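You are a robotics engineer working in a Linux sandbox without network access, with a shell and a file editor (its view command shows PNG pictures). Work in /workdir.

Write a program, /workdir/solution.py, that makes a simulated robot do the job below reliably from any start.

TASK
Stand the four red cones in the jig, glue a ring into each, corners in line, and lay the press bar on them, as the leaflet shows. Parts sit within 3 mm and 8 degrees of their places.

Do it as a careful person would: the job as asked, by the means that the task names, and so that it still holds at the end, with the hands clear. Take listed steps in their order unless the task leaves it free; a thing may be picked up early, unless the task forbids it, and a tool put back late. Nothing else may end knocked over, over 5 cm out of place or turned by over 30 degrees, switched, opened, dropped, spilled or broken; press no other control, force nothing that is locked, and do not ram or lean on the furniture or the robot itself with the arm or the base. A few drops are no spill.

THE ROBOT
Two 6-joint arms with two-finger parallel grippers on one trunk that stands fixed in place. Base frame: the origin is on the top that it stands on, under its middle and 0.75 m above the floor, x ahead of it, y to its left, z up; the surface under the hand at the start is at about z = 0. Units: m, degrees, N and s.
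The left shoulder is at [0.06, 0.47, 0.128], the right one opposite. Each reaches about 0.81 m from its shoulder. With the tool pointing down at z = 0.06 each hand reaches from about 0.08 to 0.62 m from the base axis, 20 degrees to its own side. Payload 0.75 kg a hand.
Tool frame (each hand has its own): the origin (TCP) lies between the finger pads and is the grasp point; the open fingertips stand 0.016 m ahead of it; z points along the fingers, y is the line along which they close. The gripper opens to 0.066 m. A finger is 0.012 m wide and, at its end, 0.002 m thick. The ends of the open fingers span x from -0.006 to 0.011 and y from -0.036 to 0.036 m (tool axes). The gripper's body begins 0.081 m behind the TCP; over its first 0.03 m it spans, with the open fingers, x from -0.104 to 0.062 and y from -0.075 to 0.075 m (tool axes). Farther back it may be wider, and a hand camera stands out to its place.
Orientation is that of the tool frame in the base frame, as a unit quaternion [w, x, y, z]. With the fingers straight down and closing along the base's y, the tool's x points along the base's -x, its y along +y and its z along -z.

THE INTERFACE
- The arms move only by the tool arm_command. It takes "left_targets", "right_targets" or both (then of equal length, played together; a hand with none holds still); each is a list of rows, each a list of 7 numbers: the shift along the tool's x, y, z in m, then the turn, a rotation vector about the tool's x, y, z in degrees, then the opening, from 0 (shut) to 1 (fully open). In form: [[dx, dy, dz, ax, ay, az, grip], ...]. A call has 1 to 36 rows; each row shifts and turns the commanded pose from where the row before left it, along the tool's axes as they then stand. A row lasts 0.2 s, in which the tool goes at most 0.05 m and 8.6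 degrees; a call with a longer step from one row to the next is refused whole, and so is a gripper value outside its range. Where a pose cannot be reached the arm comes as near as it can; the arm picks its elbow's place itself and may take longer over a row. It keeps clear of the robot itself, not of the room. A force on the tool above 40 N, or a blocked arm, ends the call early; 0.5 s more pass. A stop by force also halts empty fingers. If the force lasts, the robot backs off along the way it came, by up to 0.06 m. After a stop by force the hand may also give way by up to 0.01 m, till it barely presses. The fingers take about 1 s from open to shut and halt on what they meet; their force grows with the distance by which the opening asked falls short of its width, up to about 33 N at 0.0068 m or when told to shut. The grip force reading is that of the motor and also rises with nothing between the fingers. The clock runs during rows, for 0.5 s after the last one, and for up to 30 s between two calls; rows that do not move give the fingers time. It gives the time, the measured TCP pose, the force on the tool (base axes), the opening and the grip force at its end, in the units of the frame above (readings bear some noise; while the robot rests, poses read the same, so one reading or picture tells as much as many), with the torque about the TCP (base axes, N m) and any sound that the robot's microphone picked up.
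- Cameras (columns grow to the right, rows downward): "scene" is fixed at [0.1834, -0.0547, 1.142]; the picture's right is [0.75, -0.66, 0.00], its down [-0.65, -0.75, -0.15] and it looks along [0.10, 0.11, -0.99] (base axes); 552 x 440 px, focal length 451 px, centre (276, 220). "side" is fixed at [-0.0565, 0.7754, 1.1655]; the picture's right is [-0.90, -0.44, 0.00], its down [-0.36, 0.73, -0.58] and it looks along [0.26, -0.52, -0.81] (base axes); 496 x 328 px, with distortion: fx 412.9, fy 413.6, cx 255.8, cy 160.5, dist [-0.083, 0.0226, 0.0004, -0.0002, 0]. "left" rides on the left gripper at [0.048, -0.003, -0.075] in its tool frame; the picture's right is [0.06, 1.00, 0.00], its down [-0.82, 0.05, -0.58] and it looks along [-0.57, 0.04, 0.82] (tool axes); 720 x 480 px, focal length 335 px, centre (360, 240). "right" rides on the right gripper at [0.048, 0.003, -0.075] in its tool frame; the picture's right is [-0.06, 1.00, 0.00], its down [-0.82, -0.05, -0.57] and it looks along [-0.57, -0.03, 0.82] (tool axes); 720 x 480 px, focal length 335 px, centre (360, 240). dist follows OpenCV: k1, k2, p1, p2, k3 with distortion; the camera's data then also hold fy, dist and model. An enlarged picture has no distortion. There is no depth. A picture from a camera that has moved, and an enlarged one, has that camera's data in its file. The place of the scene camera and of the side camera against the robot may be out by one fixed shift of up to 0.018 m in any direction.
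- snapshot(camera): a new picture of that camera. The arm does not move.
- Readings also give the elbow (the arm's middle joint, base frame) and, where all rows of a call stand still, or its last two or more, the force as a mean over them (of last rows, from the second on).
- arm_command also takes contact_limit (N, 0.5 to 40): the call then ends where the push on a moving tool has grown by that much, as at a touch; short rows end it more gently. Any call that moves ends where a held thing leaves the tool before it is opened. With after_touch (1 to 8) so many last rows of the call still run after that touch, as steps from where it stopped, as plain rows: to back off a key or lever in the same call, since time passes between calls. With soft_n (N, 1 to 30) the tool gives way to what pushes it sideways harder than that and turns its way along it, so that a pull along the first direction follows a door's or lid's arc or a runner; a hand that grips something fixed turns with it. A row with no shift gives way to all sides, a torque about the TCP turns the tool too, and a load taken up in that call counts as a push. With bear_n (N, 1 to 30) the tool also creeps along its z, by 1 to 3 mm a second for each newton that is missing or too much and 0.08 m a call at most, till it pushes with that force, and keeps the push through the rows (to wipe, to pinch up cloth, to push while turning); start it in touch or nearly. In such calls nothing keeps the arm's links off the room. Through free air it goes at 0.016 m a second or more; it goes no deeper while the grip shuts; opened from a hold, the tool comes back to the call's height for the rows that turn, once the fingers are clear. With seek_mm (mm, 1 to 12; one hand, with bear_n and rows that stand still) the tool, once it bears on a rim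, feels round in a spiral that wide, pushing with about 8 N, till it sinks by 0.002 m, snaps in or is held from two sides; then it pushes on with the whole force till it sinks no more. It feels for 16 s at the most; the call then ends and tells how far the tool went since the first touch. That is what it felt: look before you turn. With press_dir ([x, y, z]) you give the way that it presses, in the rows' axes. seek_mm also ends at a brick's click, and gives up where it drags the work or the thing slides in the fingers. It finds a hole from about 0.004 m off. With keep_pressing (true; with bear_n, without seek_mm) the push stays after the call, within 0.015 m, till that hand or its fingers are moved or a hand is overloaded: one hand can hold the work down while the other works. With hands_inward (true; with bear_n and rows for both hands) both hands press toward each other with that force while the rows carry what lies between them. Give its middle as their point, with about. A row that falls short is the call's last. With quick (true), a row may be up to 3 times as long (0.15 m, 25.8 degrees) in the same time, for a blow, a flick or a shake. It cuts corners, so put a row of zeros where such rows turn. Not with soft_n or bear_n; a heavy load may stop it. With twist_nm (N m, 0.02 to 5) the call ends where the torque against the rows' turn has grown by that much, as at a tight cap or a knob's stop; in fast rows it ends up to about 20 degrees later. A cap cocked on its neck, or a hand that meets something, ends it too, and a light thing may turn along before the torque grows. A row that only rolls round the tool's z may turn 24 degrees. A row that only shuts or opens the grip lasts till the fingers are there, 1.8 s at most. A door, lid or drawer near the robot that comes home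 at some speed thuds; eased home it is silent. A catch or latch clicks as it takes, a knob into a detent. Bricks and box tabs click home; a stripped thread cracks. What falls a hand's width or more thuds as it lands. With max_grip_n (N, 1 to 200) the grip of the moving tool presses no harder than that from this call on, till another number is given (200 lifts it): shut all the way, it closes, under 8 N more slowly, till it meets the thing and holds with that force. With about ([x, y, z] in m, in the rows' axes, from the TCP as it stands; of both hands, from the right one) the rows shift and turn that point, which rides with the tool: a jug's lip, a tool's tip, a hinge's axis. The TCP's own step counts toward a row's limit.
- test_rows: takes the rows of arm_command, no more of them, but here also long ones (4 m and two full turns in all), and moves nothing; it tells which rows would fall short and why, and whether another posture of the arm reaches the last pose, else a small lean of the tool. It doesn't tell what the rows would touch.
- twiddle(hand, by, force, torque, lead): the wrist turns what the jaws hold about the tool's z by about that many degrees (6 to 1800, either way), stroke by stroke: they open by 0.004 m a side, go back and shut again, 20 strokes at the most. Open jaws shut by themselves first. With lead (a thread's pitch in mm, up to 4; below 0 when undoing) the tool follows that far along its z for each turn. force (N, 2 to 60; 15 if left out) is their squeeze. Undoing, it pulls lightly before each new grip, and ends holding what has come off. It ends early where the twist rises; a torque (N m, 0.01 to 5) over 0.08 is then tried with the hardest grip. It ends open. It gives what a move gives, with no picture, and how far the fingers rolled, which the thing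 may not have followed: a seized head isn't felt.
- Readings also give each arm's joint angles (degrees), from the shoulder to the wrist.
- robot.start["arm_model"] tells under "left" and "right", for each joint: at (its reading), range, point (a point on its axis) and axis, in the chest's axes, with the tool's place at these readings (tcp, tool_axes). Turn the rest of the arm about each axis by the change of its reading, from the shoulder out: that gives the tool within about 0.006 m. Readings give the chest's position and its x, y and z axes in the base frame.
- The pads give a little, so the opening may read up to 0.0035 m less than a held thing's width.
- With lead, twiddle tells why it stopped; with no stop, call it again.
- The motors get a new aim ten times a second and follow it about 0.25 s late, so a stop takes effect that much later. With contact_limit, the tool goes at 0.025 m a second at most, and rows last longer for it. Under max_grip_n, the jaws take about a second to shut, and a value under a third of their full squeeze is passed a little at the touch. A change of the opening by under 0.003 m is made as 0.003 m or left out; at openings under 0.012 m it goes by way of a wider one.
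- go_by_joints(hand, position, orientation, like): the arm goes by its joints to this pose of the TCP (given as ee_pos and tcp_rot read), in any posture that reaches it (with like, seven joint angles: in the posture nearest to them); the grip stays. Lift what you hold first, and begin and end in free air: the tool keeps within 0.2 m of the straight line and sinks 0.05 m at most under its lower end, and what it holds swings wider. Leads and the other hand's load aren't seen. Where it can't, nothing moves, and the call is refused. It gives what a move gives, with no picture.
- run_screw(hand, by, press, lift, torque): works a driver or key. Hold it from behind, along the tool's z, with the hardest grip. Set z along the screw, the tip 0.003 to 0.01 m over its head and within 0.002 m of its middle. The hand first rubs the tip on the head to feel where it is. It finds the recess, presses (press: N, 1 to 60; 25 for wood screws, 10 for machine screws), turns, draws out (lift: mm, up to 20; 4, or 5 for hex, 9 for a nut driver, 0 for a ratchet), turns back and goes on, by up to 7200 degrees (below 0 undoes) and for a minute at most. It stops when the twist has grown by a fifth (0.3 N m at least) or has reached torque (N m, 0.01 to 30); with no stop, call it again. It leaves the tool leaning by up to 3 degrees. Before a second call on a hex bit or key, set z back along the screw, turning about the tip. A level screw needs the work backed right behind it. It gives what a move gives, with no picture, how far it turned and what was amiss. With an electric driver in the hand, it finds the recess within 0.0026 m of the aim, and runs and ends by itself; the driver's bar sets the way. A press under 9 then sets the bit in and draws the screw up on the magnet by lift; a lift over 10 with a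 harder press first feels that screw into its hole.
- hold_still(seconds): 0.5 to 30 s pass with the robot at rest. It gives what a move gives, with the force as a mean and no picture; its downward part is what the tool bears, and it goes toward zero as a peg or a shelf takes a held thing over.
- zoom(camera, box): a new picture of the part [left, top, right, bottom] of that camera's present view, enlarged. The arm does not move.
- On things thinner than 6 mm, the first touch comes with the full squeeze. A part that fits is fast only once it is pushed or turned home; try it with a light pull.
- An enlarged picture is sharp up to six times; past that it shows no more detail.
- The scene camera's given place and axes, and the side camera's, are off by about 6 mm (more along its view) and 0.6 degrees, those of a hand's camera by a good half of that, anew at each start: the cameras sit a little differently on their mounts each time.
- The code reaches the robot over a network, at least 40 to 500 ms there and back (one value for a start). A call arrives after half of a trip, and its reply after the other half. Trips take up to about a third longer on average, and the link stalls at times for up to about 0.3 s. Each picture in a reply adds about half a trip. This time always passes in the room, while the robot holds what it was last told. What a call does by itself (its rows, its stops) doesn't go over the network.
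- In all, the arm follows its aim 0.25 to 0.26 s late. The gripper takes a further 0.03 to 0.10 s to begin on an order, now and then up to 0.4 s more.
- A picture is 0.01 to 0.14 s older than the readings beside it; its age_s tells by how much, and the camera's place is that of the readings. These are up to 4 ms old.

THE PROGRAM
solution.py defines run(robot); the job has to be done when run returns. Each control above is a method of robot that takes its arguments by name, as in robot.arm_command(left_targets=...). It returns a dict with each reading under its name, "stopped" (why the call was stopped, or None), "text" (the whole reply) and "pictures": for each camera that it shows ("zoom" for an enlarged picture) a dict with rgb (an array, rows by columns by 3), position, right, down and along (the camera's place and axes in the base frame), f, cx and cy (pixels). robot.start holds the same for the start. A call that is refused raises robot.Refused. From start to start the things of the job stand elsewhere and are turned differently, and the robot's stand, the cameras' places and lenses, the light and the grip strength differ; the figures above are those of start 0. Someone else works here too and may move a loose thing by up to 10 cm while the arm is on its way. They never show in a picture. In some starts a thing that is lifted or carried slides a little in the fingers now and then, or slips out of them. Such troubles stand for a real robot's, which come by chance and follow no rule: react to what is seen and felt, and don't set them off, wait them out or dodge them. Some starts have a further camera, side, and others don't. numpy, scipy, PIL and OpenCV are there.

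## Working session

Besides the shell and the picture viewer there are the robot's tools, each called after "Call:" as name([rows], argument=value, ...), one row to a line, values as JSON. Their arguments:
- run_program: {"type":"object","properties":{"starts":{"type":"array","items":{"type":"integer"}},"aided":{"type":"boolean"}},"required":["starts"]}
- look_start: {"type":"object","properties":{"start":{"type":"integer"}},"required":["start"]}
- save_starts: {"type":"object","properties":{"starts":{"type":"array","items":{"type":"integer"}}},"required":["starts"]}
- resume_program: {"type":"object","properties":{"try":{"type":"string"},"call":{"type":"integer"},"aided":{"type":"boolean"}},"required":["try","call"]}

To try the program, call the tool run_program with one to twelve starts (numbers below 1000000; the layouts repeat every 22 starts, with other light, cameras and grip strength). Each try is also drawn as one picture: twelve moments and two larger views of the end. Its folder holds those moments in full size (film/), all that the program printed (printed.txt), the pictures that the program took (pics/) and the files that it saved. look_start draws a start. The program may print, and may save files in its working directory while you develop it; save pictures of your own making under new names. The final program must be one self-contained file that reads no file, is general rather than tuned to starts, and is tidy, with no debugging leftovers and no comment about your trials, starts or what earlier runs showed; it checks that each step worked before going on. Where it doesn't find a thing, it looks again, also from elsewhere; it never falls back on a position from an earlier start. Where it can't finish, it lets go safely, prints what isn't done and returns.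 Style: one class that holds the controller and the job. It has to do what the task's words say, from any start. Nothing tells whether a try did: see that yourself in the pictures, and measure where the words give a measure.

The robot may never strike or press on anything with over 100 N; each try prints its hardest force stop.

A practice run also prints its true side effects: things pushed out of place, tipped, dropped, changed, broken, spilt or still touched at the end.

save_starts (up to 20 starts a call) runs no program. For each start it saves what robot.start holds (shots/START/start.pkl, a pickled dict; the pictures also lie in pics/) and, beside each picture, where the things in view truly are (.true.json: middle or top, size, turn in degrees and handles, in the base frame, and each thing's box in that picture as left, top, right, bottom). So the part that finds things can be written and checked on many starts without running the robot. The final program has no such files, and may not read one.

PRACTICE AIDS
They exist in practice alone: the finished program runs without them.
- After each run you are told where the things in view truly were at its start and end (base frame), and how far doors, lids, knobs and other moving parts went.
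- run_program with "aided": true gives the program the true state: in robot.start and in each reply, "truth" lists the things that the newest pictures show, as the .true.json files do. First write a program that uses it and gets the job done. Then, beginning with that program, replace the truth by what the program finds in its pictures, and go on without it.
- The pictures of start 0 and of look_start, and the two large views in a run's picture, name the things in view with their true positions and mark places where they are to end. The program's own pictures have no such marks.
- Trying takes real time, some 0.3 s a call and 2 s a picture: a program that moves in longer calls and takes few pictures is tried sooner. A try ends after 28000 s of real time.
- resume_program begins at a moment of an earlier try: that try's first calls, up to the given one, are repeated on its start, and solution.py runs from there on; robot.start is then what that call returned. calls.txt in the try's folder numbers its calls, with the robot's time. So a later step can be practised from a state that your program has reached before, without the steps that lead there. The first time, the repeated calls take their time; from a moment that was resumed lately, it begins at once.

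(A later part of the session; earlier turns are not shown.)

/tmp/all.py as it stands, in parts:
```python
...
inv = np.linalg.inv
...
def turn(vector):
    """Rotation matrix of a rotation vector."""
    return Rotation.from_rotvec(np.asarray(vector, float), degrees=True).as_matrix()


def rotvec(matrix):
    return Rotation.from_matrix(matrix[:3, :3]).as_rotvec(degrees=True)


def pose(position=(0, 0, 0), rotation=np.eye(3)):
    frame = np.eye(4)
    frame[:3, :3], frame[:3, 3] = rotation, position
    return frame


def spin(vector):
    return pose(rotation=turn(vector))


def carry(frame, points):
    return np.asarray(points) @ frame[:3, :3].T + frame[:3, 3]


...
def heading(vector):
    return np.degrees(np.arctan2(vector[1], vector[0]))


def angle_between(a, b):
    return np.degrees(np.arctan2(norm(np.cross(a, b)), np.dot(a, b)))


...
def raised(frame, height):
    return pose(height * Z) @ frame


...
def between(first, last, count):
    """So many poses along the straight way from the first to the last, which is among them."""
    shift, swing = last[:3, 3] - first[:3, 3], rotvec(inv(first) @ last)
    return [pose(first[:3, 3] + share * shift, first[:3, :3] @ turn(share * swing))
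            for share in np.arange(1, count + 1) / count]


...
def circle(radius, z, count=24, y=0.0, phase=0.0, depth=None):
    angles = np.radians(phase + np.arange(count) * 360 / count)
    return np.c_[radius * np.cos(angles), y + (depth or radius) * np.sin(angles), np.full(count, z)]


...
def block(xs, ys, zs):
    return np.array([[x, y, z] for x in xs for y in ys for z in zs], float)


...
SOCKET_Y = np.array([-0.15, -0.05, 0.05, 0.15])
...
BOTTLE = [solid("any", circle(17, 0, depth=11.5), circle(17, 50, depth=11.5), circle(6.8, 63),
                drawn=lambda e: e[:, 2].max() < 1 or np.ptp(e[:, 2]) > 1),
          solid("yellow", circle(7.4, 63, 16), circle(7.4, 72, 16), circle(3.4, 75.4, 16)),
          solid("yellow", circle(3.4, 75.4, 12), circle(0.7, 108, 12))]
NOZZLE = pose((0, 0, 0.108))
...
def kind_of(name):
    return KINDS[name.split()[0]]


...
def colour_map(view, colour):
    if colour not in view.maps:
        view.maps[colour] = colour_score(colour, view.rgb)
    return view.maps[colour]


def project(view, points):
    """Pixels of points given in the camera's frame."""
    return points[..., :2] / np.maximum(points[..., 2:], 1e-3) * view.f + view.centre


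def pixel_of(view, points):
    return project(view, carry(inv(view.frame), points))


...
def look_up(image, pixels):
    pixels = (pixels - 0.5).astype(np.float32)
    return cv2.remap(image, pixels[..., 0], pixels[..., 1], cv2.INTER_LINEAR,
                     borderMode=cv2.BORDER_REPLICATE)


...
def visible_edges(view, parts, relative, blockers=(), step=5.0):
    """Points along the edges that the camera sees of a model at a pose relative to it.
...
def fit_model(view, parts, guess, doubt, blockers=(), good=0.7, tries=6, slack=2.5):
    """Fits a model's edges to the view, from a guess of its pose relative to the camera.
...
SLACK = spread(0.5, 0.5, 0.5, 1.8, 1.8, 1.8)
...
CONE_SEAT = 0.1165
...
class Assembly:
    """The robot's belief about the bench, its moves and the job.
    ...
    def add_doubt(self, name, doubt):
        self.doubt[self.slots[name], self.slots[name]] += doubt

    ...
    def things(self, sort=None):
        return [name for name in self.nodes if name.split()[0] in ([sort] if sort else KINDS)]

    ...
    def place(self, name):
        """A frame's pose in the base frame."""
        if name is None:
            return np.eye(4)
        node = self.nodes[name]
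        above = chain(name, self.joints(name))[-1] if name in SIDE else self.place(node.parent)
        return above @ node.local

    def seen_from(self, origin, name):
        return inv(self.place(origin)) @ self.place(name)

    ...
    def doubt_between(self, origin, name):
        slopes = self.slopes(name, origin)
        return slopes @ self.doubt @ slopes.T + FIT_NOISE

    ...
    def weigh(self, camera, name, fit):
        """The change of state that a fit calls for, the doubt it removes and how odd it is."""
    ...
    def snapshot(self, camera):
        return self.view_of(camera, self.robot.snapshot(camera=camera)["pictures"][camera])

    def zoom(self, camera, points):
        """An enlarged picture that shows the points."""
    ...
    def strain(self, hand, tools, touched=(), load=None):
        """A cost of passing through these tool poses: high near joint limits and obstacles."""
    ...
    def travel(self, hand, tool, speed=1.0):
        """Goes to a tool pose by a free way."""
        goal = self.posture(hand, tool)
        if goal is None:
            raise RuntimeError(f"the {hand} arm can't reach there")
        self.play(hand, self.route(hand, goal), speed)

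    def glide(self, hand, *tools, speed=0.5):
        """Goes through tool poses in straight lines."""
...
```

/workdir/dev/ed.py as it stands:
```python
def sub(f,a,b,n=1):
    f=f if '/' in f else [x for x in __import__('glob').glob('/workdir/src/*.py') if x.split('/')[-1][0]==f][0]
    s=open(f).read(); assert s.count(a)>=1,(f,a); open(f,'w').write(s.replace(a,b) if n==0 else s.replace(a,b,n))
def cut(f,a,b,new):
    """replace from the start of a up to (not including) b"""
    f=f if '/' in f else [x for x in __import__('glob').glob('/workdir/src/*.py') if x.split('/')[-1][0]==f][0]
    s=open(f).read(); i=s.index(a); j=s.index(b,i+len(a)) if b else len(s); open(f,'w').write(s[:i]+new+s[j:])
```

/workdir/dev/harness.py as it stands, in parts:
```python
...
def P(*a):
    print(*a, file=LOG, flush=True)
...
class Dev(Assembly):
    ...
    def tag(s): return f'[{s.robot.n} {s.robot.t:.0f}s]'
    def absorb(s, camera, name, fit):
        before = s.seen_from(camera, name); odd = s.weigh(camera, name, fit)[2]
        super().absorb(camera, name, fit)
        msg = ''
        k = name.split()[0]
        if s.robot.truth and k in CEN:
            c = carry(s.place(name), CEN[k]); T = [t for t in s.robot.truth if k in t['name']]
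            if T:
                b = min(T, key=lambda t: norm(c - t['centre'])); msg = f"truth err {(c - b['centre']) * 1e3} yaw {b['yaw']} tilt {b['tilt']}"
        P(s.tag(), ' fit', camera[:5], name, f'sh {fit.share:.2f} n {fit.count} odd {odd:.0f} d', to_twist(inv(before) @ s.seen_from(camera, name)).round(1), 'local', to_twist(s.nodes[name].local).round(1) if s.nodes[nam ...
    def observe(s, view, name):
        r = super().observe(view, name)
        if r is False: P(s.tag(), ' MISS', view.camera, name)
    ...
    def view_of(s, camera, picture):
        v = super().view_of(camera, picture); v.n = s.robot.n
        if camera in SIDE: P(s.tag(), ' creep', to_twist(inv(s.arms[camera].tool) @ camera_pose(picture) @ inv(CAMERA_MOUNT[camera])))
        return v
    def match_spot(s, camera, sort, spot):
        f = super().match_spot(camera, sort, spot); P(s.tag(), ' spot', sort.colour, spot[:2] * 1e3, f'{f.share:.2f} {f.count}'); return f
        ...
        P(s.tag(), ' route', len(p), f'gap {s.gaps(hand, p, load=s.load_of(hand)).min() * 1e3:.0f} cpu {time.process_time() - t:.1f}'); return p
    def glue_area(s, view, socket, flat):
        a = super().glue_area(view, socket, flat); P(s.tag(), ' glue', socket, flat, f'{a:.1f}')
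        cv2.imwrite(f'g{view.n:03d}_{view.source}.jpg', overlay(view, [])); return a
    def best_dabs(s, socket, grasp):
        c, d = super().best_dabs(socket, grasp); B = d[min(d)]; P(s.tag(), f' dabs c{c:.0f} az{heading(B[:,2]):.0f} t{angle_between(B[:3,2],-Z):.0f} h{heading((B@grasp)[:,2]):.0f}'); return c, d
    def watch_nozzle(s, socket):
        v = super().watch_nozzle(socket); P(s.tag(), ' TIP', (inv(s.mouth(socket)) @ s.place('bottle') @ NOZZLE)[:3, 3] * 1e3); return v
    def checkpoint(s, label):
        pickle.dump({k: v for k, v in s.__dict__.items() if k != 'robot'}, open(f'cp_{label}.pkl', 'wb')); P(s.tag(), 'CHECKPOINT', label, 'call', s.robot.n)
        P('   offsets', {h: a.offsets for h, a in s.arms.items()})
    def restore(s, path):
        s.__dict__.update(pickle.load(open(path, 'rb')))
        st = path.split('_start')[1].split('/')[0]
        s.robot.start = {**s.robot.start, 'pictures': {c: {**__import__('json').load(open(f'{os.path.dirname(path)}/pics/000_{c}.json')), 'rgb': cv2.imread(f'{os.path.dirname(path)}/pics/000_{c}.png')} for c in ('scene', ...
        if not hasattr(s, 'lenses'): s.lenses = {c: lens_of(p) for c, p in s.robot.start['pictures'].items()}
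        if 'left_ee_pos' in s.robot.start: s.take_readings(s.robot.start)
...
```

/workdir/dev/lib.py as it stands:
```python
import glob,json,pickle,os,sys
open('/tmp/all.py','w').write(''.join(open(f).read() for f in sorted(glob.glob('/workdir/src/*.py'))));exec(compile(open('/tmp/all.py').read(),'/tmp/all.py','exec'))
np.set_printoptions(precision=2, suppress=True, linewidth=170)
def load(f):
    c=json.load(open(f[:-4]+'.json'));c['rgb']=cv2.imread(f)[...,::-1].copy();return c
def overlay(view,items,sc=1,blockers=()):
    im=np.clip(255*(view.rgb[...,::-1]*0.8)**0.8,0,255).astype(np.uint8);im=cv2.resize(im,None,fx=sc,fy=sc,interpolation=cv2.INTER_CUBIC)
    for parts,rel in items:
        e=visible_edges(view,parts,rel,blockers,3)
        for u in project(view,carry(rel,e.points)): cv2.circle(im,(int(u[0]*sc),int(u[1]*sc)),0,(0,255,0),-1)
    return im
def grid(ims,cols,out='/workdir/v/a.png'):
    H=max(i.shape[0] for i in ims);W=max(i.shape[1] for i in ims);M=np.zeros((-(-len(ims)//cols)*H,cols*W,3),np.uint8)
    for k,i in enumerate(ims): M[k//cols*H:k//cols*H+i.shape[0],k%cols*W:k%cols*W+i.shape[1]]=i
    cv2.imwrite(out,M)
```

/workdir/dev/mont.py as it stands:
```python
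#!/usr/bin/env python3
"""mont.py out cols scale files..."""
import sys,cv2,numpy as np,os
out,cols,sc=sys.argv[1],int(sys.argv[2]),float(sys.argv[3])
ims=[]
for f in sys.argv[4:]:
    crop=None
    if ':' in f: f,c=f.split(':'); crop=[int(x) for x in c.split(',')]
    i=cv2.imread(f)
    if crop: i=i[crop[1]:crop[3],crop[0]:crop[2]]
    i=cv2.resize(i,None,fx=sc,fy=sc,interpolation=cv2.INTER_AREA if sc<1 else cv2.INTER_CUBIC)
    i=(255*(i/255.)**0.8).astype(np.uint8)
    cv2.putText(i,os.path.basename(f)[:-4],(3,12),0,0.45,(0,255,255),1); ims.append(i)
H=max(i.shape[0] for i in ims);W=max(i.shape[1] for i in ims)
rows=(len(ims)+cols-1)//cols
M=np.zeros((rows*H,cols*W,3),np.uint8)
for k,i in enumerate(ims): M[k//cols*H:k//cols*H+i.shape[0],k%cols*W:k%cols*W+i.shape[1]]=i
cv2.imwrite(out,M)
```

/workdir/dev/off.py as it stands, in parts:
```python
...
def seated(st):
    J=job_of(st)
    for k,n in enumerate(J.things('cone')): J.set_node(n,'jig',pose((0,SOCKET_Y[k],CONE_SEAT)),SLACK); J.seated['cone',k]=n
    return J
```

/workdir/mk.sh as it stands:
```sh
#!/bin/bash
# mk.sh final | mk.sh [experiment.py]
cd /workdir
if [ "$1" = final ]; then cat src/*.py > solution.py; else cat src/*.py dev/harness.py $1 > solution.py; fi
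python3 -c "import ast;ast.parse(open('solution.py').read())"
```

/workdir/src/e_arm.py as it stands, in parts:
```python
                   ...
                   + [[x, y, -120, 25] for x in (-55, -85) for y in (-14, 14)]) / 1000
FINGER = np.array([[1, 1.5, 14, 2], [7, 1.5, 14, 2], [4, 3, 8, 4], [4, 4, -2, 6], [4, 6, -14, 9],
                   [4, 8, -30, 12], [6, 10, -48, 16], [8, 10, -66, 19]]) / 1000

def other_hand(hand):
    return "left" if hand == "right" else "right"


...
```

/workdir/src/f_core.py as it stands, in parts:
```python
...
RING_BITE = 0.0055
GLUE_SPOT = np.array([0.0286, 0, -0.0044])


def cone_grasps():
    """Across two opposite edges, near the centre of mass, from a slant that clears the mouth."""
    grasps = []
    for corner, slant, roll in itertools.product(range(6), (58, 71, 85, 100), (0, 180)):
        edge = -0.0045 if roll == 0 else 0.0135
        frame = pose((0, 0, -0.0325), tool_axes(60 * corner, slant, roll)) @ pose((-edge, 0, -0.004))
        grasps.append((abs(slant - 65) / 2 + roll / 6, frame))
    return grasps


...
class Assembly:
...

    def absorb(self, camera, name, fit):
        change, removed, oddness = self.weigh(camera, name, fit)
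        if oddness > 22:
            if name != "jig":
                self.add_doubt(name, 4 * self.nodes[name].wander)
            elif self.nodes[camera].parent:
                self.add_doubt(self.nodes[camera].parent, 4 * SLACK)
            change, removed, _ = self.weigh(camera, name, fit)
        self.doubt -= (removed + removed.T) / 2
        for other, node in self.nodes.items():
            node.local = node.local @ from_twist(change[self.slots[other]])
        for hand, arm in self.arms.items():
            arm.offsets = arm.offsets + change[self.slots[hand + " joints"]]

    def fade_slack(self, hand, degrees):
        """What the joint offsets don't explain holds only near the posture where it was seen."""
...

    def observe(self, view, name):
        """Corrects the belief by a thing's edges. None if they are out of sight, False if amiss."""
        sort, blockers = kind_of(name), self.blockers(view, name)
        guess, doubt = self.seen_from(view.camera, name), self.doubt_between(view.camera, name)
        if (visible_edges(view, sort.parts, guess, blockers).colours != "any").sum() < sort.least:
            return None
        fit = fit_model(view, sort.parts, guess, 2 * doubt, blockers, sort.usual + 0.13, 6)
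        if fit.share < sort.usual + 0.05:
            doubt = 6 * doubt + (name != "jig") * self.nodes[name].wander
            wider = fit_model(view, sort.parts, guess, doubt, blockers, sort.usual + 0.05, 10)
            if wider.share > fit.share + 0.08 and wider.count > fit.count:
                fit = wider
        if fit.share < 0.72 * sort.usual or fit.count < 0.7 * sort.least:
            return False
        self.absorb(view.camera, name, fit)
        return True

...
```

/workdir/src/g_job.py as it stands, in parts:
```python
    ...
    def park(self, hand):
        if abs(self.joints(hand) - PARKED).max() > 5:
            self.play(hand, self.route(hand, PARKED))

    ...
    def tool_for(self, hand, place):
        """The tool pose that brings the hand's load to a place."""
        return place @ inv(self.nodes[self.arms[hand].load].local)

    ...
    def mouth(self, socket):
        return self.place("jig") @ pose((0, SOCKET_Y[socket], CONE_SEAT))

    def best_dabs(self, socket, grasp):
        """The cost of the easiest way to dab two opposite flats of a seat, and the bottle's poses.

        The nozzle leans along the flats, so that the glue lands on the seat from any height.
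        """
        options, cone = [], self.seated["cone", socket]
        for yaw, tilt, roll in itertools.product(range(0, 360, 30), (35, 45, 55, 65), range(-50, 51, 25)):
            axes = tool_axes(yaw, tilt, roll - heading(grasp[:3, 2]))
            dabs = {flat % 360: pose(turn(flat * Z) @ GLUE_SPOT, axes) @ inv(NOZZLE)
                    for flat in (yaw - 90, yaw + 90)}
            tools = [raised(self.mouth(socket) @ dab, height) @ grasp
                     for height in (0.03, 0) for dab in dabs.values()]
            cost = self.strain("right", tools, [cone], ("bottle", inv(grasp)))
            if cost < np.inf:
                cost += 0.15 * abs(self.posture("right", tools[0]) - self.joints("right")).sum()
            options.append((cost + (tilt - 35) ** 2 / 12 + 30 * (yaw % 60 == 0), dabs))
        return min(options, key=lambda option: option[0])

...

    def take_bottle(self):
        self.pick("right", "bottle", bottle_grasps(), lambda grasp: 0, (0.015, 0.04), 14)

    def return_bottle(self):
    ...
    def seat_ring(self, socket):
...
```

```bash
cd /workdir && cut -c1-200 runs/017_start4/log.txt | grep -v -e creep -e TEXT | head -70; ls runs/017_start4/*.jpg | xargs -n1 basename | tr '\n' ' '; python3 dev/mont.py v/a.png 3 0.7 $(ls runs/017_start4/o*.jpg | tail -6)
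```

```text
[0 223s] == take_bottle []
[0 223s] == pick ['right', 'bottle', 14]
[0 223s]  route 75 gap 27 cpu 0.0
[1 228s] r q [ -16.   32.  102.   59.   91. -136.] dq [ -16.1   53.7   20.    58.9  -21.9 -136.2] e [ 0.55  0.73 -0.27  0.    0.1   1.3 ] flip [ 0  1  1  1 -1  0] mm [-0.2  3.6 -3.5] w 65.9
[2 228s]  fit right jig sh 0.77 n 143 odd 1 d [ 0.3 -0.4 -0.3  3.6 -0.4  0. ] local  
[2 228s]  fit right bottle sh 0.80 n 111 odd 72 d [ 0.1  0.2 46.2 -0.4  7.5 -0.2] local  truth err [-7.15  2.04  0.04] yaw -122.0 tilt 0
[2 228s]  route 30 gap 32 cpu 0.0
[3 234s] r q [ -12.   -0.  144.   90.   51. -137.] dq [  3.8 -31.1  41.8  31.8 -39.1  -1.2] e [-0.2  -0.45  0.41 -0.61 -0.09 -0.23] flip [ 1 -1  0  0  0  0] mm [-3.  -0.6 -0.5] w 65.9
[4 234s]  fit right jig sh 0.61 n 60 odd 1 d [-0.2  0.   0.3 -2.7 -0.8 -1.5] local  
[4 234s]  fit right bottle sh 0.87 n 115 odd 2 d [-0.2  0.1  0.6 -3.2 -4.4  1.2] local  truth err [-6.7  -2.31  0.29] yaw -122.0 tilt 0
[5 238s] r q [  -5.    7.  141.   99.   48. -142.] dq [ 6.6  7.4 -4.1  7.9 -3.1 -4.5] e [ 0.46 -0.2   0.92  1.21 -0.9  -0.45] flip [ 0  1 -1  0  0  0] mm [-3.   0.5 -3.3] w 65.9
[6 239s] r q [  -6.    8.  139.   97.   48. -141.] dq [-0.4  0.2 -0.9 -1.1  0.9  0.5] e [-0.1   0.34 -0.46 -0.76  0.07  0.42] flip [-1  0  0 -1  1  1] mm [ 1.  -0.3 -0.9] w 65.9
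[7 239s]  fit right bottle sh 0.84 n 143 odd 0 d [-0.1  0.1  0.6 -0.4 -0.  -0.5] local  truth err [-6.78 -2.32  0.27] yaw -122.0 tilt 0
[8 242s] r q [  -1.   13.  137.  104.   47. -145.] dq [ 4.8  5.  -2.6  6.6 -1.8 -3.9] e [-0.09 -0.22  0.21  0.28 -0.04 -0.11] flip [ 1  0  0  1 -1 -1] mm [-0.2 -0.9  0.7] w 65.9
[9 242s]  fit right bottle sh 0.75 n 158 odd 1 d [-0.1 -0.2 -0.1 -0.5 -0.3 -0.4] local  truth err [-7.02 -2.45  0.29] yaw -122.0 tilt 0
[10 246s] grip right 0 {'max_grip_n': 14} 0.0206 12.1
[11 249s] r q [  -1.    7.  136.   97.   46. -136.] dq [ 0.  -5.7 -0.8 -6.1 -1.2  8.8] e [-0.04  0.01  0.08 -0.6   0.32  0.16] flip [ 0 -1  0 -1  0  1] mm [-2.   0.7 -0.7] w 20.6
[12 249s]  fit right bottle sh 0.64 n 115 odd 0 d [-0.1 -0.1  0.1  0.1 -0.3  0.2] local [   0.3 -120.1   -0.2   41.9   -0.3   23.9] truth err [-7.85 -3.01 -0.26] yaw -122.0 tilt 0
[12 249s] CHECKPOINT 012_take_bottle call 12
   offsets {'left': array([ 0.49, -0.03, -0.47, -2.31,  1.26, -4.2 ]), 'right': array([-0.34, -0.21,  0.37, -0.66,  2.11, -2.93])}
[12 249s] == glue_cone [0]
[12 249s]  dabs c167 az-150 t45 h8
[12 249s]  route 122 gap 24 cpu 0.4
[14 266s] r q [ 82.   4. 127. -91.  71. -69.] dq [  82.7   -3.5   -9.4 -188.5   24.6   67.5] e [-0.01  0.42  0.4   0.48  0.69 -0.16] flip [0 1 1 0 0 0] mm [ 0.3 -4.1 -4.3] w 20.6
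[15 266s]  fit right bottle sh 0.77 n 143 odd 2 d [-0.3 -1.  -0.  -0.1 -0.2 -0.4] local [   0.2 -121.1   -0.5   42.3   -0.6   24. ] truth err [-5.08 -3.12  0.56] yaw 169.0 tilt 131
[15 266s]  route 50 gap 27 cpu 0.0
[16 273s] l q [-67.  19.  84. -18.  31.  25.] dq [-67.2  41.5   1.7 -19.2 -81.4  25.4] e [-0.05 -0.42  0.66  1.37  0.4  -1.11] flip [-1  0  1 -1 -1  0] mm [-0.3  4.1 -2.4] w 65.8
[17 273s]  fit left  bottle sh 0.55 n 46 odd 254 d [ -9.9 -13.3  -1.8 -13.2 -18.9  44.1] local [  -4.2 -133.8  -12.4   14.3  -17.    -7. ] truth err [-50.63  -7.35 -13.77] yaw 169.0 tilt 130
[17 273s]  fit left  cone 3 sh 0.93 n 88 odd 3 d [-0.  -0.3  0.4  3.2  0.2 -0.6] local [  -0.    -0.   -59.9    0.  -150.1  116.5] truth err [-5.95 -4.3  -0.25] yaw 31.0 tilt 0
[18 273s]  fit left  cone 3 sh 0.98 n 290 odd 4 d [-0.  -0.1  0.5 -0.3  0.3  0.6] local [  -0.    -0.1  -59.6    0.  -150.1  116.5] truth err [-5.97 -4.26 -0.23] yaw 31.0 tilt 0
[18 273s]  MISS left camera bottle
[20 273s] !! TROUBLE in glue_cone the bottle is not where it should be
Traceback (most recent call last):
  File "solution.py", line 1508, in run
    try: main(job)
         ~~~~^^^^^
  File "solution.py", line 1518, in main
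    job.glue_cone(s)
    ~~~~~~~~~~~~~^^^
  File "solution.py", line 1500, in f
    try: r = getattr(Assembly, _n)(s, *a, **k)
             ~~~~~~~~~~~~~~~~~~~~~^^^^^^^^^^^^
  File "solution.py", line 1336, in glue_cone
    self.watch_nozzle(socket)
    ~~~~~~~~~~~~~~~~~^^^^^^^^
  File "solution.py", line 1486, in watch_nozzle
    v = super().watch_nozzle(socket); P(s.tag(), ' TIP', (inv(s.mouth(socket)) @ s.place('bottle') @ NOZZLE)[:3, 3] * 1e3); return v
  File "solution.py", line 1321, in watch_nozzle
    self.look("right", "bottle", *self.things("cone"))
    ~~~~~~~~~^^^^^^^^^^^^^^^^^^^^^^^^^^^^^^^^^^^^^^^^^
  File "solution.py", line 862, in look
    raise RuntimeError(f"the {name} is not where it should be")
RuntimeError: the bottle is not where it should be

[20 273s] END cpu 12.122100774
o002_right.jpg o004_right.jpg o007_right.jpg o009_right.jpg o012_right.jpg o015_right.jpg o017_left.jpg o018_left.jpg o019_scene.jpg o020_right.jpg 
```

View /workdir/v/a.png

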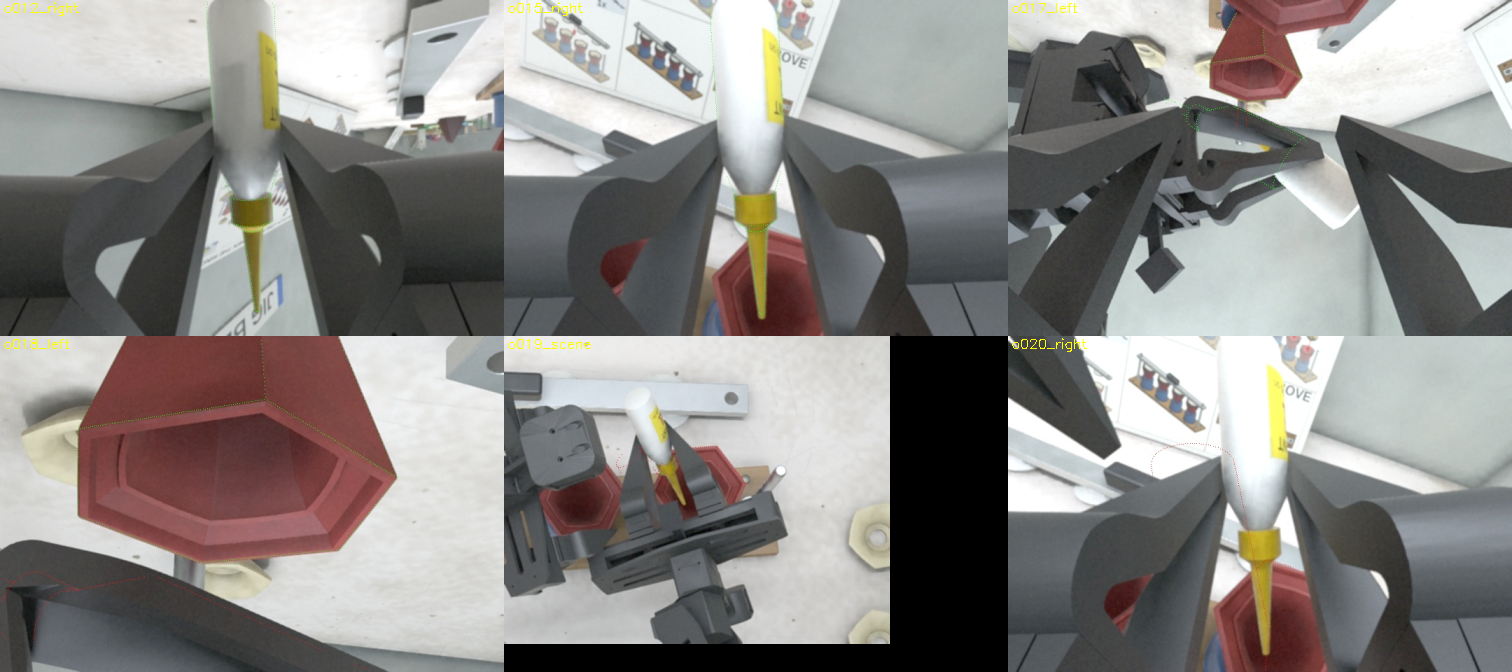

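```bash
cd /workdir && ls runs/016_start4/pics | grep png | sed -n '1,400p' | tail -62 | head -8 | tr '\n' ' '; cat > /tmp/t.py <<'EOF'
exec(open('/workdir/dev/lib.py').read())
J=Assembly.__new__(Assembly);J.__dict__.update(pickle.load(open('runs/016_start4/cp_hover.pkl','rb')))
fs=sorted(glob.glob('runs/016_start4/pics/*left.png'));print(fs[:4])
p=load(fs[1] if '000' in fs[0] else fs[0]);v=J.view_of('left',p)
im=overlay(v,[(BOTTLE,J.seen_from('left camera','bottle'))],2)
for b in v.balls:
    if b[2]>.03:
        u=project(v,b[:3])*2;cv2.circle(im,(int(u[0]),int(u[1])),int(2*v.f*(b[3]-.004)/b[2]),(255,255,0),1)
cv2.imwrite('v/a.png',im)
EOF
python3 /tmp/t.py
```

```text
154_right.png 158_right.png 160_left.png 161_right.png 163_zoom.png 164_zoom.png 166_right.png 167_zoom.png ['runs/016_start4/pics/160_left.png']
```

View /workdir/v/a.png

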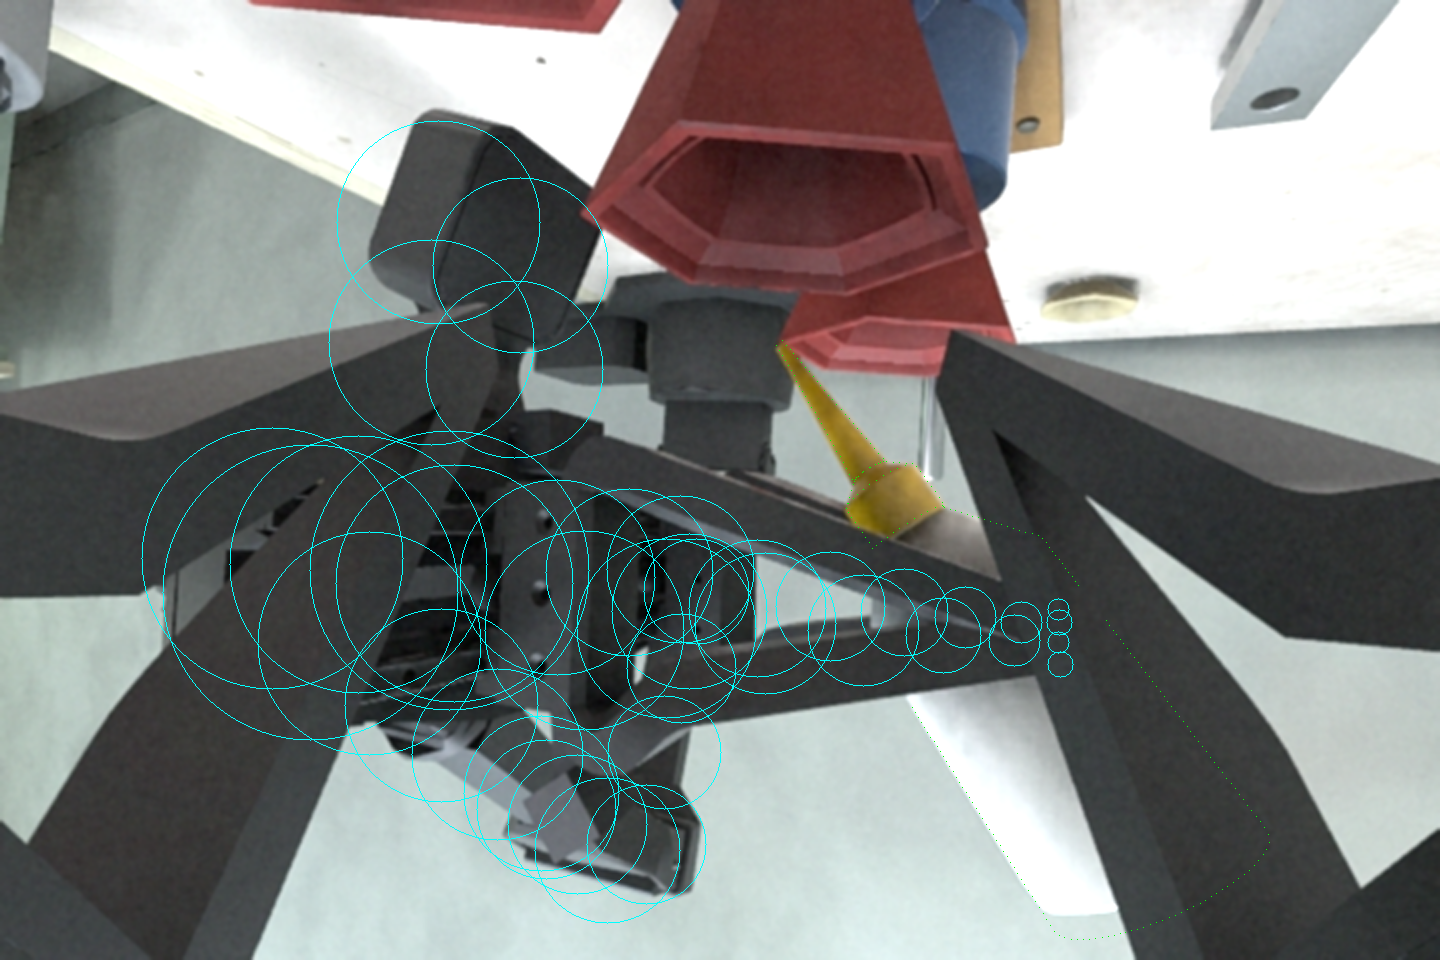

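```bash
cd /workdir && python3 - <<'EOF'
exec(open('dev/ed.py').read())
cut('e','FINGER = np.array','\n\ndef other_hand','''FINGER = np.array([[3.5 + side * x, y, z, radius] for side in (-1, 1) for x, y, z, radius in
                   ((3, 1.5, 14, 2), (4, 2.5, 6, 3.5), (5.5, 3.5, -4, 5), (7, 5.5, -17, 7),
                    (8.5, 8, -33, 10), (11, 10, -50, 12), (14, 11, -67, 14))]) / 1000
''')
cut('f','    def absorb(self','        self.doubt -= (removed','''    def absorb(self, camera, name, fit, wanted=True):
        """Takes a fit into the belief, unless it is too odd to be true; tells which.

        The odd fit of a wanted thing means that it has strayed or, on the jig, that the hand has.
        """
        change, removed, oddness = self.weigh(camera, name, fit)
        if oddness > 22:
            hand = self.nodes[camera].parent
            if name == "jig" or name in self.seated.values():
                if hand and oddness < 150:
                    self.add_doubt(hand, 4 * SLACK)
            elif wanted:
                self.add_doubt(name, 4 * self.nodes[name].wander)
            change, removed, oddness = self.weigh(camera, name, fit)
            if oddness > 45:
                return False
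''')
sub('f','''            arm.offsets = arm.offsets + change[self.slots[hand + " joints"]]
''','''            arm.offsets = arm.offsets + change[self.slots[hand + " joints"]]
        return True
''')
cut('f','    def observe(self','    def match_spot','''    def observe(self, view, name, wanted=False):
        """Corrects the belief by a thing's edges. None if they are out of sight, False if amiss.

        A wanted thing is also searched for farther from where it should be.
        """
        sort, blockers = kind_of(name), self.blockers(view, name)
        guess, doubt = self.seen_from(view.camera, name), self.doubt_between(view.camera, name)
        if (visible_edges(view, sort.parts, guess, blockers).colours != "any").sum() < sort.least:
            return None
        fit = fit_model(view, sort.parts, guess, 2 * doubt, blockers, sort.usual + 0.13, 6)
        if fit.share < sort.usual + 0.05 and (wanted or name == "jig"):
            doubt = 6 * doubt + (name != "jig") * self.nodes[name].wander
            wider = fit_model(view, sort.parts, guess, doubt, blockers, sort.usual + 0.05, 10)
            if wider.share > fit.share + 0.08 and wider.count > fit.count:
                fit = wider
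        if fit.share < (0.72 if wanted else 0.85) * sort.usual or fit.count < 0.7 * sort.least:
            return False
        return self.absorb(view.camera, name, fit, wanted)

    def look(self, camera, name, *others):
        """Takes a picture in which the thing must show; the others are used if they do."""
        view = self.snapshot(camera)
        for other in others:
            self.observe(view, other)
        if not self.observe(view, name, True):
            raise RuntimeError(f"the {name} is not where it should be")

    def look_closely(self, camera, point, span, *names):
        """Uses what an enlarged picture round a point shows of the things; gives that picture."""
        view = self.zoom(camera, point + block(*[(-span, span)] * 2, [0]))
        view.seen = [name for name in names if self.observe(view, name)]
        return view

''')
cut('g','    def glue_area(','    def take_bottle','''    def dots_on(self, socket):
        """The headings of the flats and corners of a cone's seat that show a dot of glue."""
        view = self.look_closely("scene", self.mouth(socket)[:3, 3], 0.05, self.seated["cone", socket])
        dots = []
        for flat in range(0, 360, 30):
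            patch = np.dstack(np.meshgrid(np.arange(-5, 6.1, 0.5), np.arange(-7, 7.1, 0.5), [0.0])) / 1000
            pixels = pixel_of(view, carry(self.mouth(socket) @ spin(flat * Z), glue_spot(flat) + patch))
            if look_up(colour_map(view, "white"), pixels).sum() / 4 > 14:
                dots.append(flat)
        return dots

    def glue_cone(self, socket, height):
        """Touches the nozzle on two spots of a cone's seat, down to a height above them."""
        cost, dabs = self.best_dabs(socket, inv(self.nodes["bottle"].local))
        if cost == np.inf:
            raise RuntimeError("the nozzle can't be brought to the seat")

        def above(dab, height):
            return self.tool_for("right", raised(self.mouth(socket) @ dab, height))

        def look():
            self.look("right", "bottle", *self.things("cone"))
            self.look_closely("scene", self.mouth(socket)[:3, 3], 0.07, self.seated["cone", socket], "bottle")

        self.travel("right", above(between(*dabs, 2)[0], 0.035), 0.7)
        look()
        for dab in dabs:
            self.settle("right", above(dab, 0.019), 3)
            look()
            self.settle("right", above(dab, 0.011), 2)
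            look()
            self.settle("right", above(dab, height), 2.5, 0.3)
            self.glide("right", above(dab, 0.019))
        self.glide("right", raised(self.place("right"), 0.02))

''')
cut('g','            dabs = {flat','            cost = self.strain("right", tools, [cone]','''            dabs = [pose(turn(flat * Z) @ glue_spot(flat), axes) @ inv(NOZZLE)
                    for flat in (yaw - 90, yaw + 90)]
            tools = [raised(self.mouth(socket) @ dab, height) @ grasp
                     for height in (0.03, 0) for dab in dabs]
''')
sub('f','GLUE_SPOT = np.array([0.0286, 0, -0.0044])\n','')
sub('f','def cone_grasps():','''def glue_spot(direction):
    """Where the middle of the seat lies from a cone's mouth, along x, in a flat or a corner."""
    return np.array([0.0286 if direction % 60 == 0 else 0.0318, 0, -0.0044])


def cone_grasps():''')
sub('/workdir/dev/harness.py','''    def absorb(s, camera, name, fit):
        before = s.seen_from(camera, name); odd = s.weigh(camera, name, fit)[2]
        super().absorb(camera, name, fit)''','''    def absorb(s, camera, name, fit, wanted=True):
        before = s.seen_from(camera, name); odd = s.weigh(camera, name, fit)[2]
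        ok = super().absorb(camera, name, fit, wanted)''')
sub('/workdir/dev/harness.py','''if s.nodes[name].parent else '', msg)
    def observe(s, view, name):
        r = super().observe(view, name)''','''if s.nodes[name].parent else '', msg, '' if ok else 'REFUSED')
        return ok
    def observe(s, view, name, wanted=False):
        r = super().observe(view, name, wanted)''')
cut('/workdir/dev/harness.py','    def glue_area(s','    def checkpoint(s','''    def best_dabs(s, socket, grasp):
        c, d = super().best_dabs(socket, grasp); B = d[0]; P(s.tag(), f' dabs c{c:.0f} az{heading(B[:,2]):.0f} t{angle_between(B[:3,2],-Z):.0f} h{heading((B@grasp)[:,2]):.0f}'); return c, d
    def settle(s, hand, tool, within=1.0, speed=0.5):
        m = super().settle(hand, tool, within, speed); L = s.arms[hand].load
        if L and 'jig' in s.nodes:
            F = s.seen_from('jig', L) @ (NOZZLE if L == 'bottle' else np.eye(4)); k = 0 if L == 'bar' else SOCKET_Y[np.argmin(abs(SOCKET_Y - F[1, 3]))]
            P(s.tag(), ' AT', L, (F[:3, 3] - [0, k, CONE_SEAT]) * 1e3, 'rot', rotvec(F), f'miss {m:.1f} F', s.robot.last.get(hand + '_wrist_force'))
        return m
''')
EOF
cat > dev/x4.py <<'EOF'
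def main(job):
    job.restore('/workdir/runs/017_start4/cp_012_take_bottle.pkl')
    for s in range(4):
        job.glue_cone(s, .001)
    job.park('right')
    for s in range(4): job.dots[s] = job.dots_on(s); P('dots', job.dots[s])
    job.return_bottle()
    job.park('right')
    job.checkpoint('glued')
EOF
./mk.sh dev/x4.py; sed -n '120,126p' runs/017_start4/calls.txt | cut -c1-150
```

```text
120 242.0 s snapshot
121 246.5 s arm_command
122 248.6 s arm_command
123 249.0 s snapshot
124 260.3 s arm_command
125 266.5 s arm_command
126 266.9 s snapshot
```

Call:
resume_program(try="017_start4", call=123, aided=true)

```text
start 4: the program ran to its end; ended at 438 s after 116 calls; force stops 0; side effects: none; picture: runs/018_start4/film.png
truly, at the start (base frame, m): red cone middle [0.27, 0.284, 0.018], turned 95.0 degrees; cream ring middle [0.13, -0.001, 0.008], turned -94.0 degrees; red cone middle [0.27, 0.396, 0.018], turned 86.0 degrees; cream ring middle [0.151, -0.349, 0.008], turned 12.0 degrees; red cone middle [0.4, 0.286, 0.018], turned 84.0 degrees; cream ring middle [0.25, -0.361, 0.008], turned 41.0 degrees; red cone middle [0.4, 0.394, 0.018], turned 93.0 degrees; cream ring middle [0.337, -0.492, 0.008], turned 22.0 degrees; press bar middle [0.412, -0.024, 0.024], turned -96.0 degrees; gel glue bottle middle [0.447, -0.332, 0.054], turned -122.0 degrees
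truly, at the end (base frame, m): red cone middle [0.283, 0.12, 0.067], turned 90.0 degrees; cream ring middle [0.13, -0.001, 0.008], turned -94.0 degrees; red cone middle [0.283, 0.02, 0.067], turned 90.0 degrees; cream ring middle [0.151, -0.349, 0.008], turned 12.0 degrees; red cone middle [0.283, -0.08, 0.067], turned -30.0 degrees; cream ring middle [0.25, -0.361, 0.008], turned 41.0 degrees; red cone middle [0.283, -0.18, 0.067], turned 30.0 degrees; cream ring middle [0.337, -0.492, 0.008], turned 22.0 degrees; press bar middle [0.412, -0.024, 0.024], turned -96.0 degrees; gel glue bottle middle [0.446, -0.331, 0.054], turned -134.0 degrees
```

```bash
cd /workdir; cut -c1-190 runs/018_start4/log.txt | grep -v -e creep -e TEXT -e ' q \[' | grep -e AT -e dots -e dabs -e MISS -e REFUSED -e == -e 'odd [0-9][0-9]' -e CHECK| head -70; ls runs/018_start4/o*scene.jpg | tail -4; python3 dev/mont.py v/a.png 4 0.65 $(ls runs/018_start4/o*scene.jpg | tail -4) $(ls runs/018_start4/o*right.jpg | sed -n '3p;5p;8p;10p;13p;15p;18p;20p')
```

```text
[0 249s] == glue_cone [0]
[0 249s]  dabs c170 az-150 t45 h8
[6 269s]  AT bottle [-14.07  26.18  15.01] rot [149.8    7.4  -55.21] miss 1.7 F [-0.2, -4.7, 0.0]
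[10 274s]  AT bottle [-13.44  25.13   6.71] rot [149.74   6.87 -54.96] miss 1.0 F [-0.1, 4.9, -1.8]
[13 277s]  AT bottle [-12.82  23.96  -3.09] rot [149.5    7.22 -55.11] miss 1.7 F [-0.2, 1.6, 3.6]
[16 282s]  AT bottle [ 15.62 -26.03  14.64] rot [149.9    7.15 -55.01] miss 1.9 F [-0.9, 1.9, 1.7]
[19 285s]  AT bottle [ 13.51 -23.99   6.21] rot [149.59   7.03 -55.11] miss 1.5 F [0.8, 0.5, 3.1]
[22 289s]  AT bottle [ 15.09 -23.25  -2.21] rot [149.94   6.53 -54.97] miss 2.3 F [-0.1, 1.0, 2.5]
[24 292s] CHECKPOINT 024_glue_cone call 24
[24 292s] == glue_cone [1]
[24 292s]  dabs c86 az180 t45 h-0
[26 298s]  fit right bottle sh 0.79 n 151 odd 38 d [-0.6 -6.4  4.   5.3 -0.4 -1. ] local [  -6.2 -126.5    2.6   40.6   -0.6   26.8] truth err [-5.98 -3.81  2.15] yaw 177.0 tilt 130 
[28 303s]  AT bottle [-0.48 31.58 13.16] rot [165.26  -2.48 -68.72] miss 2.1 F [-1.2, -6.2, 1.8]
[32 308s]  AT bottle [-0.56 31.48  6.84] rot [165.83  -1.59 -68.86] miss 0.8 F [0.0, 7.1, -1.9]
[35 311s]  AT bottle [ 0.1  30.78 -1.91] rot [165.89  -2.23 -68.55] miss 2.1 F [-1.0, 0.0, 2.7]
[38 316s]  AT bottle [  0.9  -32.04  16.32] rot [166.04  -1.59 -68.52] miss 2.2 F [-0.4, 0.7, 1.7]
[41 319s]  AT bottle [  0.22 -31.67   5.71] rot [165.75  -1.95 -68.75] miss 1.0 F [-0.3, 1.1, 2.4]
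[44 322s]  AT bottle [ -0.   -31.16  -2.71] rot [165.95  -1.79 -68.66] miss 1.0 F [0.8, 0.7, 2.4]
[46 325s] CHECKPOINT 046_glue_cone call 46
[46 325s] == glue_cone [2]
[46 325s]  dabs c138 az180 t55 h-0
[51 336s]  AT bottle [-0.21 32.47 13.09] rot [154.36 -15.12 -80.17] miss 2.1 F [0.0, -3.0, 0.4]
[55 340s]  AT bottle [-0.11 31.15  5.06] rot [154.61 -14.44 -80.19] miss 1.7 F [0.2, 3.6, 1.5]
[58 344s]  AT bottle [ 0.87 31.1  -1.71] rot [154.72 -14.99 -80.46] miss 2.2 F [-1.5, -3.7, 2.4]
[61 350s]  AT bottle [  0.6  -32.51  13.68] rot [155.22 -14.51 -80.36] miss 1.6 F [0.9, 7.6, -1.7]
[66 355s]  AT bottle [ -0.47 -31.22   5.86] rot [154.28 -14.84 -80.56] miss 1.5 F [1.0, 0.0, -3.4]
[70 360s]  AT bottle [ -0.28 -31.8   -2.46] rot [154.8  -14.27 -80.32] miss 1.4 F [-0.4, -1.6, 1.4]
[72 363s] CHECKPOINT 072_glue_cone call 72
[72 363s] == glue_cone [3]
[72 363s]  dabs c339 az180 t55 h20
[80 376s]  AT bottle [-0.43 30.94 16.6 ] rot [-153.32  -18.22   79.81] miss 2.4 F [-1.0, -8.6, -1.8]
[84 380s]  AT bottle [-0.55 30.91  6.2 ] rot [-153.39  -18.54   79.69] miss 1.2 F [-0.6, -1.6, 1.4]
[87 384s]  AT bottle [-0.72 31.99 -2.8 ] rot [-153.21  -17.81   79.93] miss 1.1 F [-2.9, -14.8, 2.5]
[90 389s]  AT bottle [  1.26 -31.3   16.26] rot [-152.91  -18.72   78.94] miss 2.7 F [1.9, 9.1, -2.2]
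[95 395s]  AT bottle [  0.34 -31.98   5.41] rot [-153.18  -18.27   79.94] miss 1.5 F [-2.6, -8.3, 0.1]
[98 398s]  AT bottle [  0.6  -31.29  -1.52] rot [-153.05  -18.18   79.69] miss 2.1 F [-0.2, -0.9, 1.5]
[100 401s] CHECKPOINT 100_glue_cone call 100
dots [120, 300]
dots [90, 270]
dots [90, 270]
dots [90, 270]
[105 409s] == return_bottle []
[110 424s]  AT bottle [ 164.12 -149.17    6.08] rot [-0.2   0.29 53.82] miss 2.2 F [5.6, 0.0, -2.8]
[112 427s]  AT bottle [ 162.99 -148.94   -7.01] rot [-0.34  0.06 53.54] miss 2.6 F [0.0, 0.1, 3.2]
[115 432s] CHECKPOINT 115_return_bottle call 115
[116 438s] CHECKPOINT glued call 116
runs/018_start4/o102_scene.jpg
runs/018_start4/o103_scene.jpg
runs/018_start4/o104_scene.jpg
runs/018_start4/o105_scene.jpg
```

View /workdir/v/a.png

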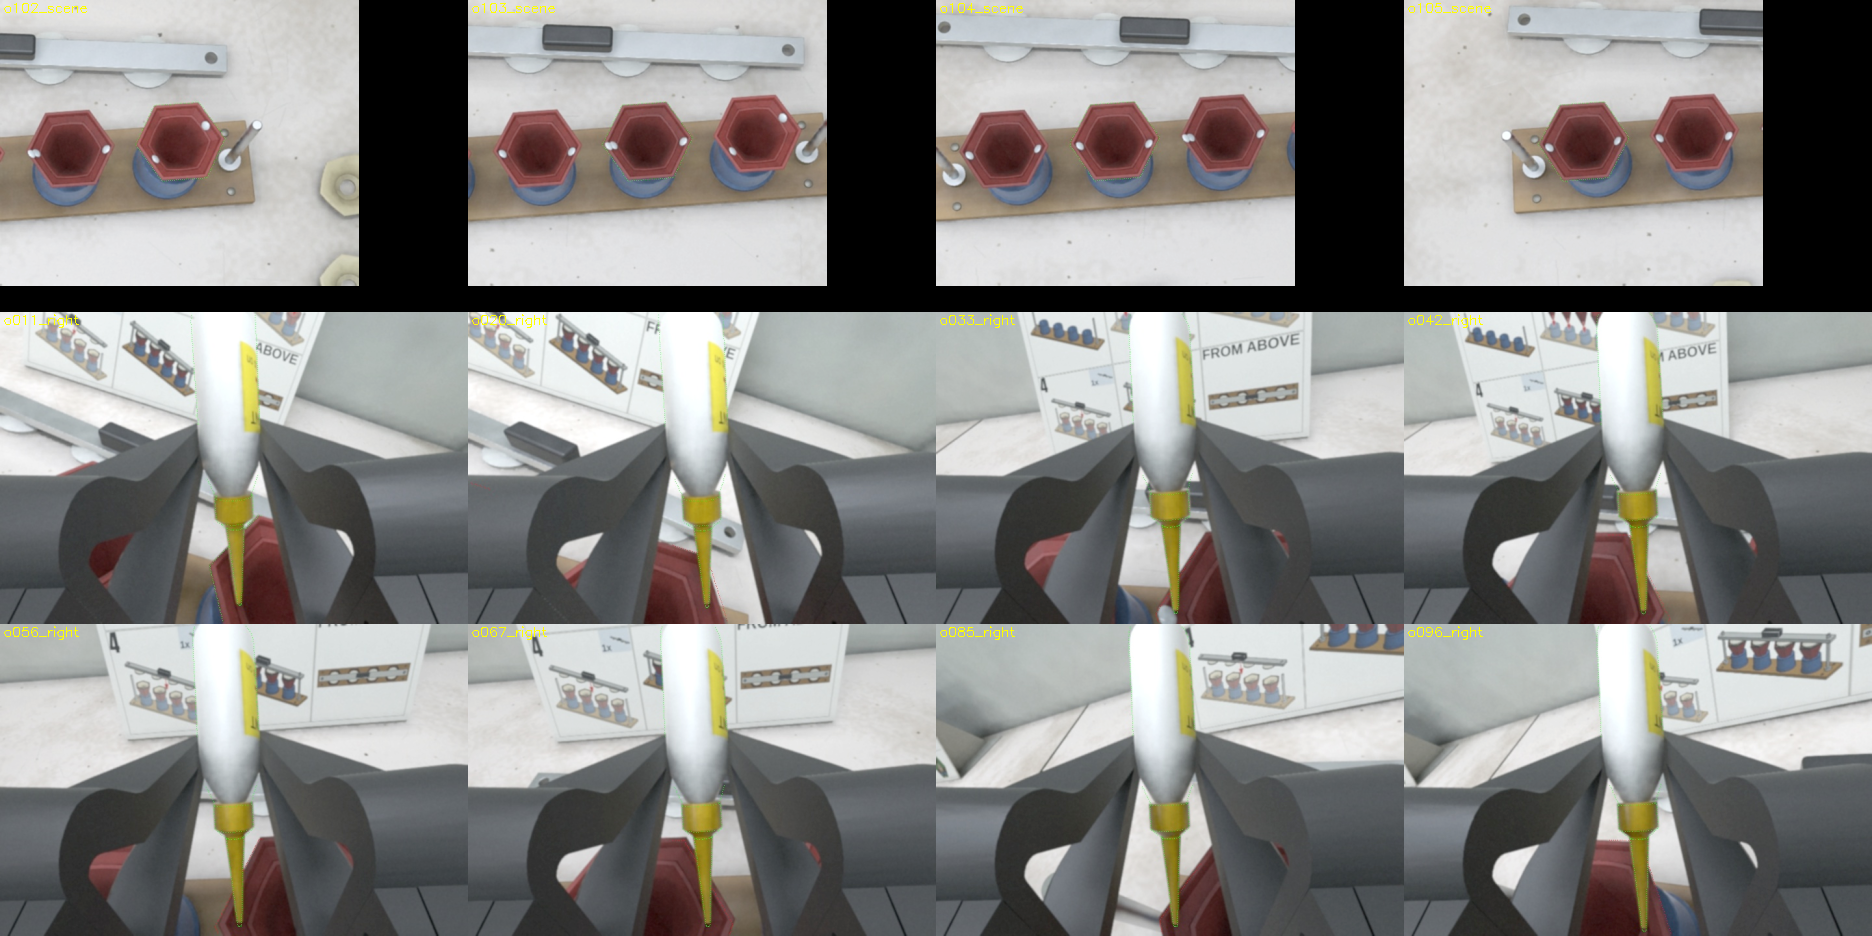

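```bash
cd /workdir && cat > dev/x5.py <<'EOF'
def rings(job):
    job.snapshot('scene'); P('TRUTH', [(t['centre'], t['yaw'], t['tilt']) for t in job.robot.truth if 'ring' in t['name']])
def main(job):
    job.restore('/workdir/runs/018_start4/cp_glued.pkl')
    for s in (3, 2, 1, 0):
        if s == 0:
            for _ in range(14): job.robot.hold_still(seconds=30)
        before = set(n for n in job.things('ring') if job.nodes[n].parent)
        job.seat_ring(s)
        name = (set(n for n in job.things('ring') if job.nodes[n].parent) - before).pop()
        job.seated['ring', s] = name
        job.park('right'); rings(job)
        job.look_closely('scene', job.mouth(s)[:3, 3], .05, job.seated['cone', s], name)
    job.checkpoint('rings')
EOF
./mk.sh dev/x5.py; tail -1 runs/018_start4/calls.txt
```

```text
239 437.7 s arm_command
```

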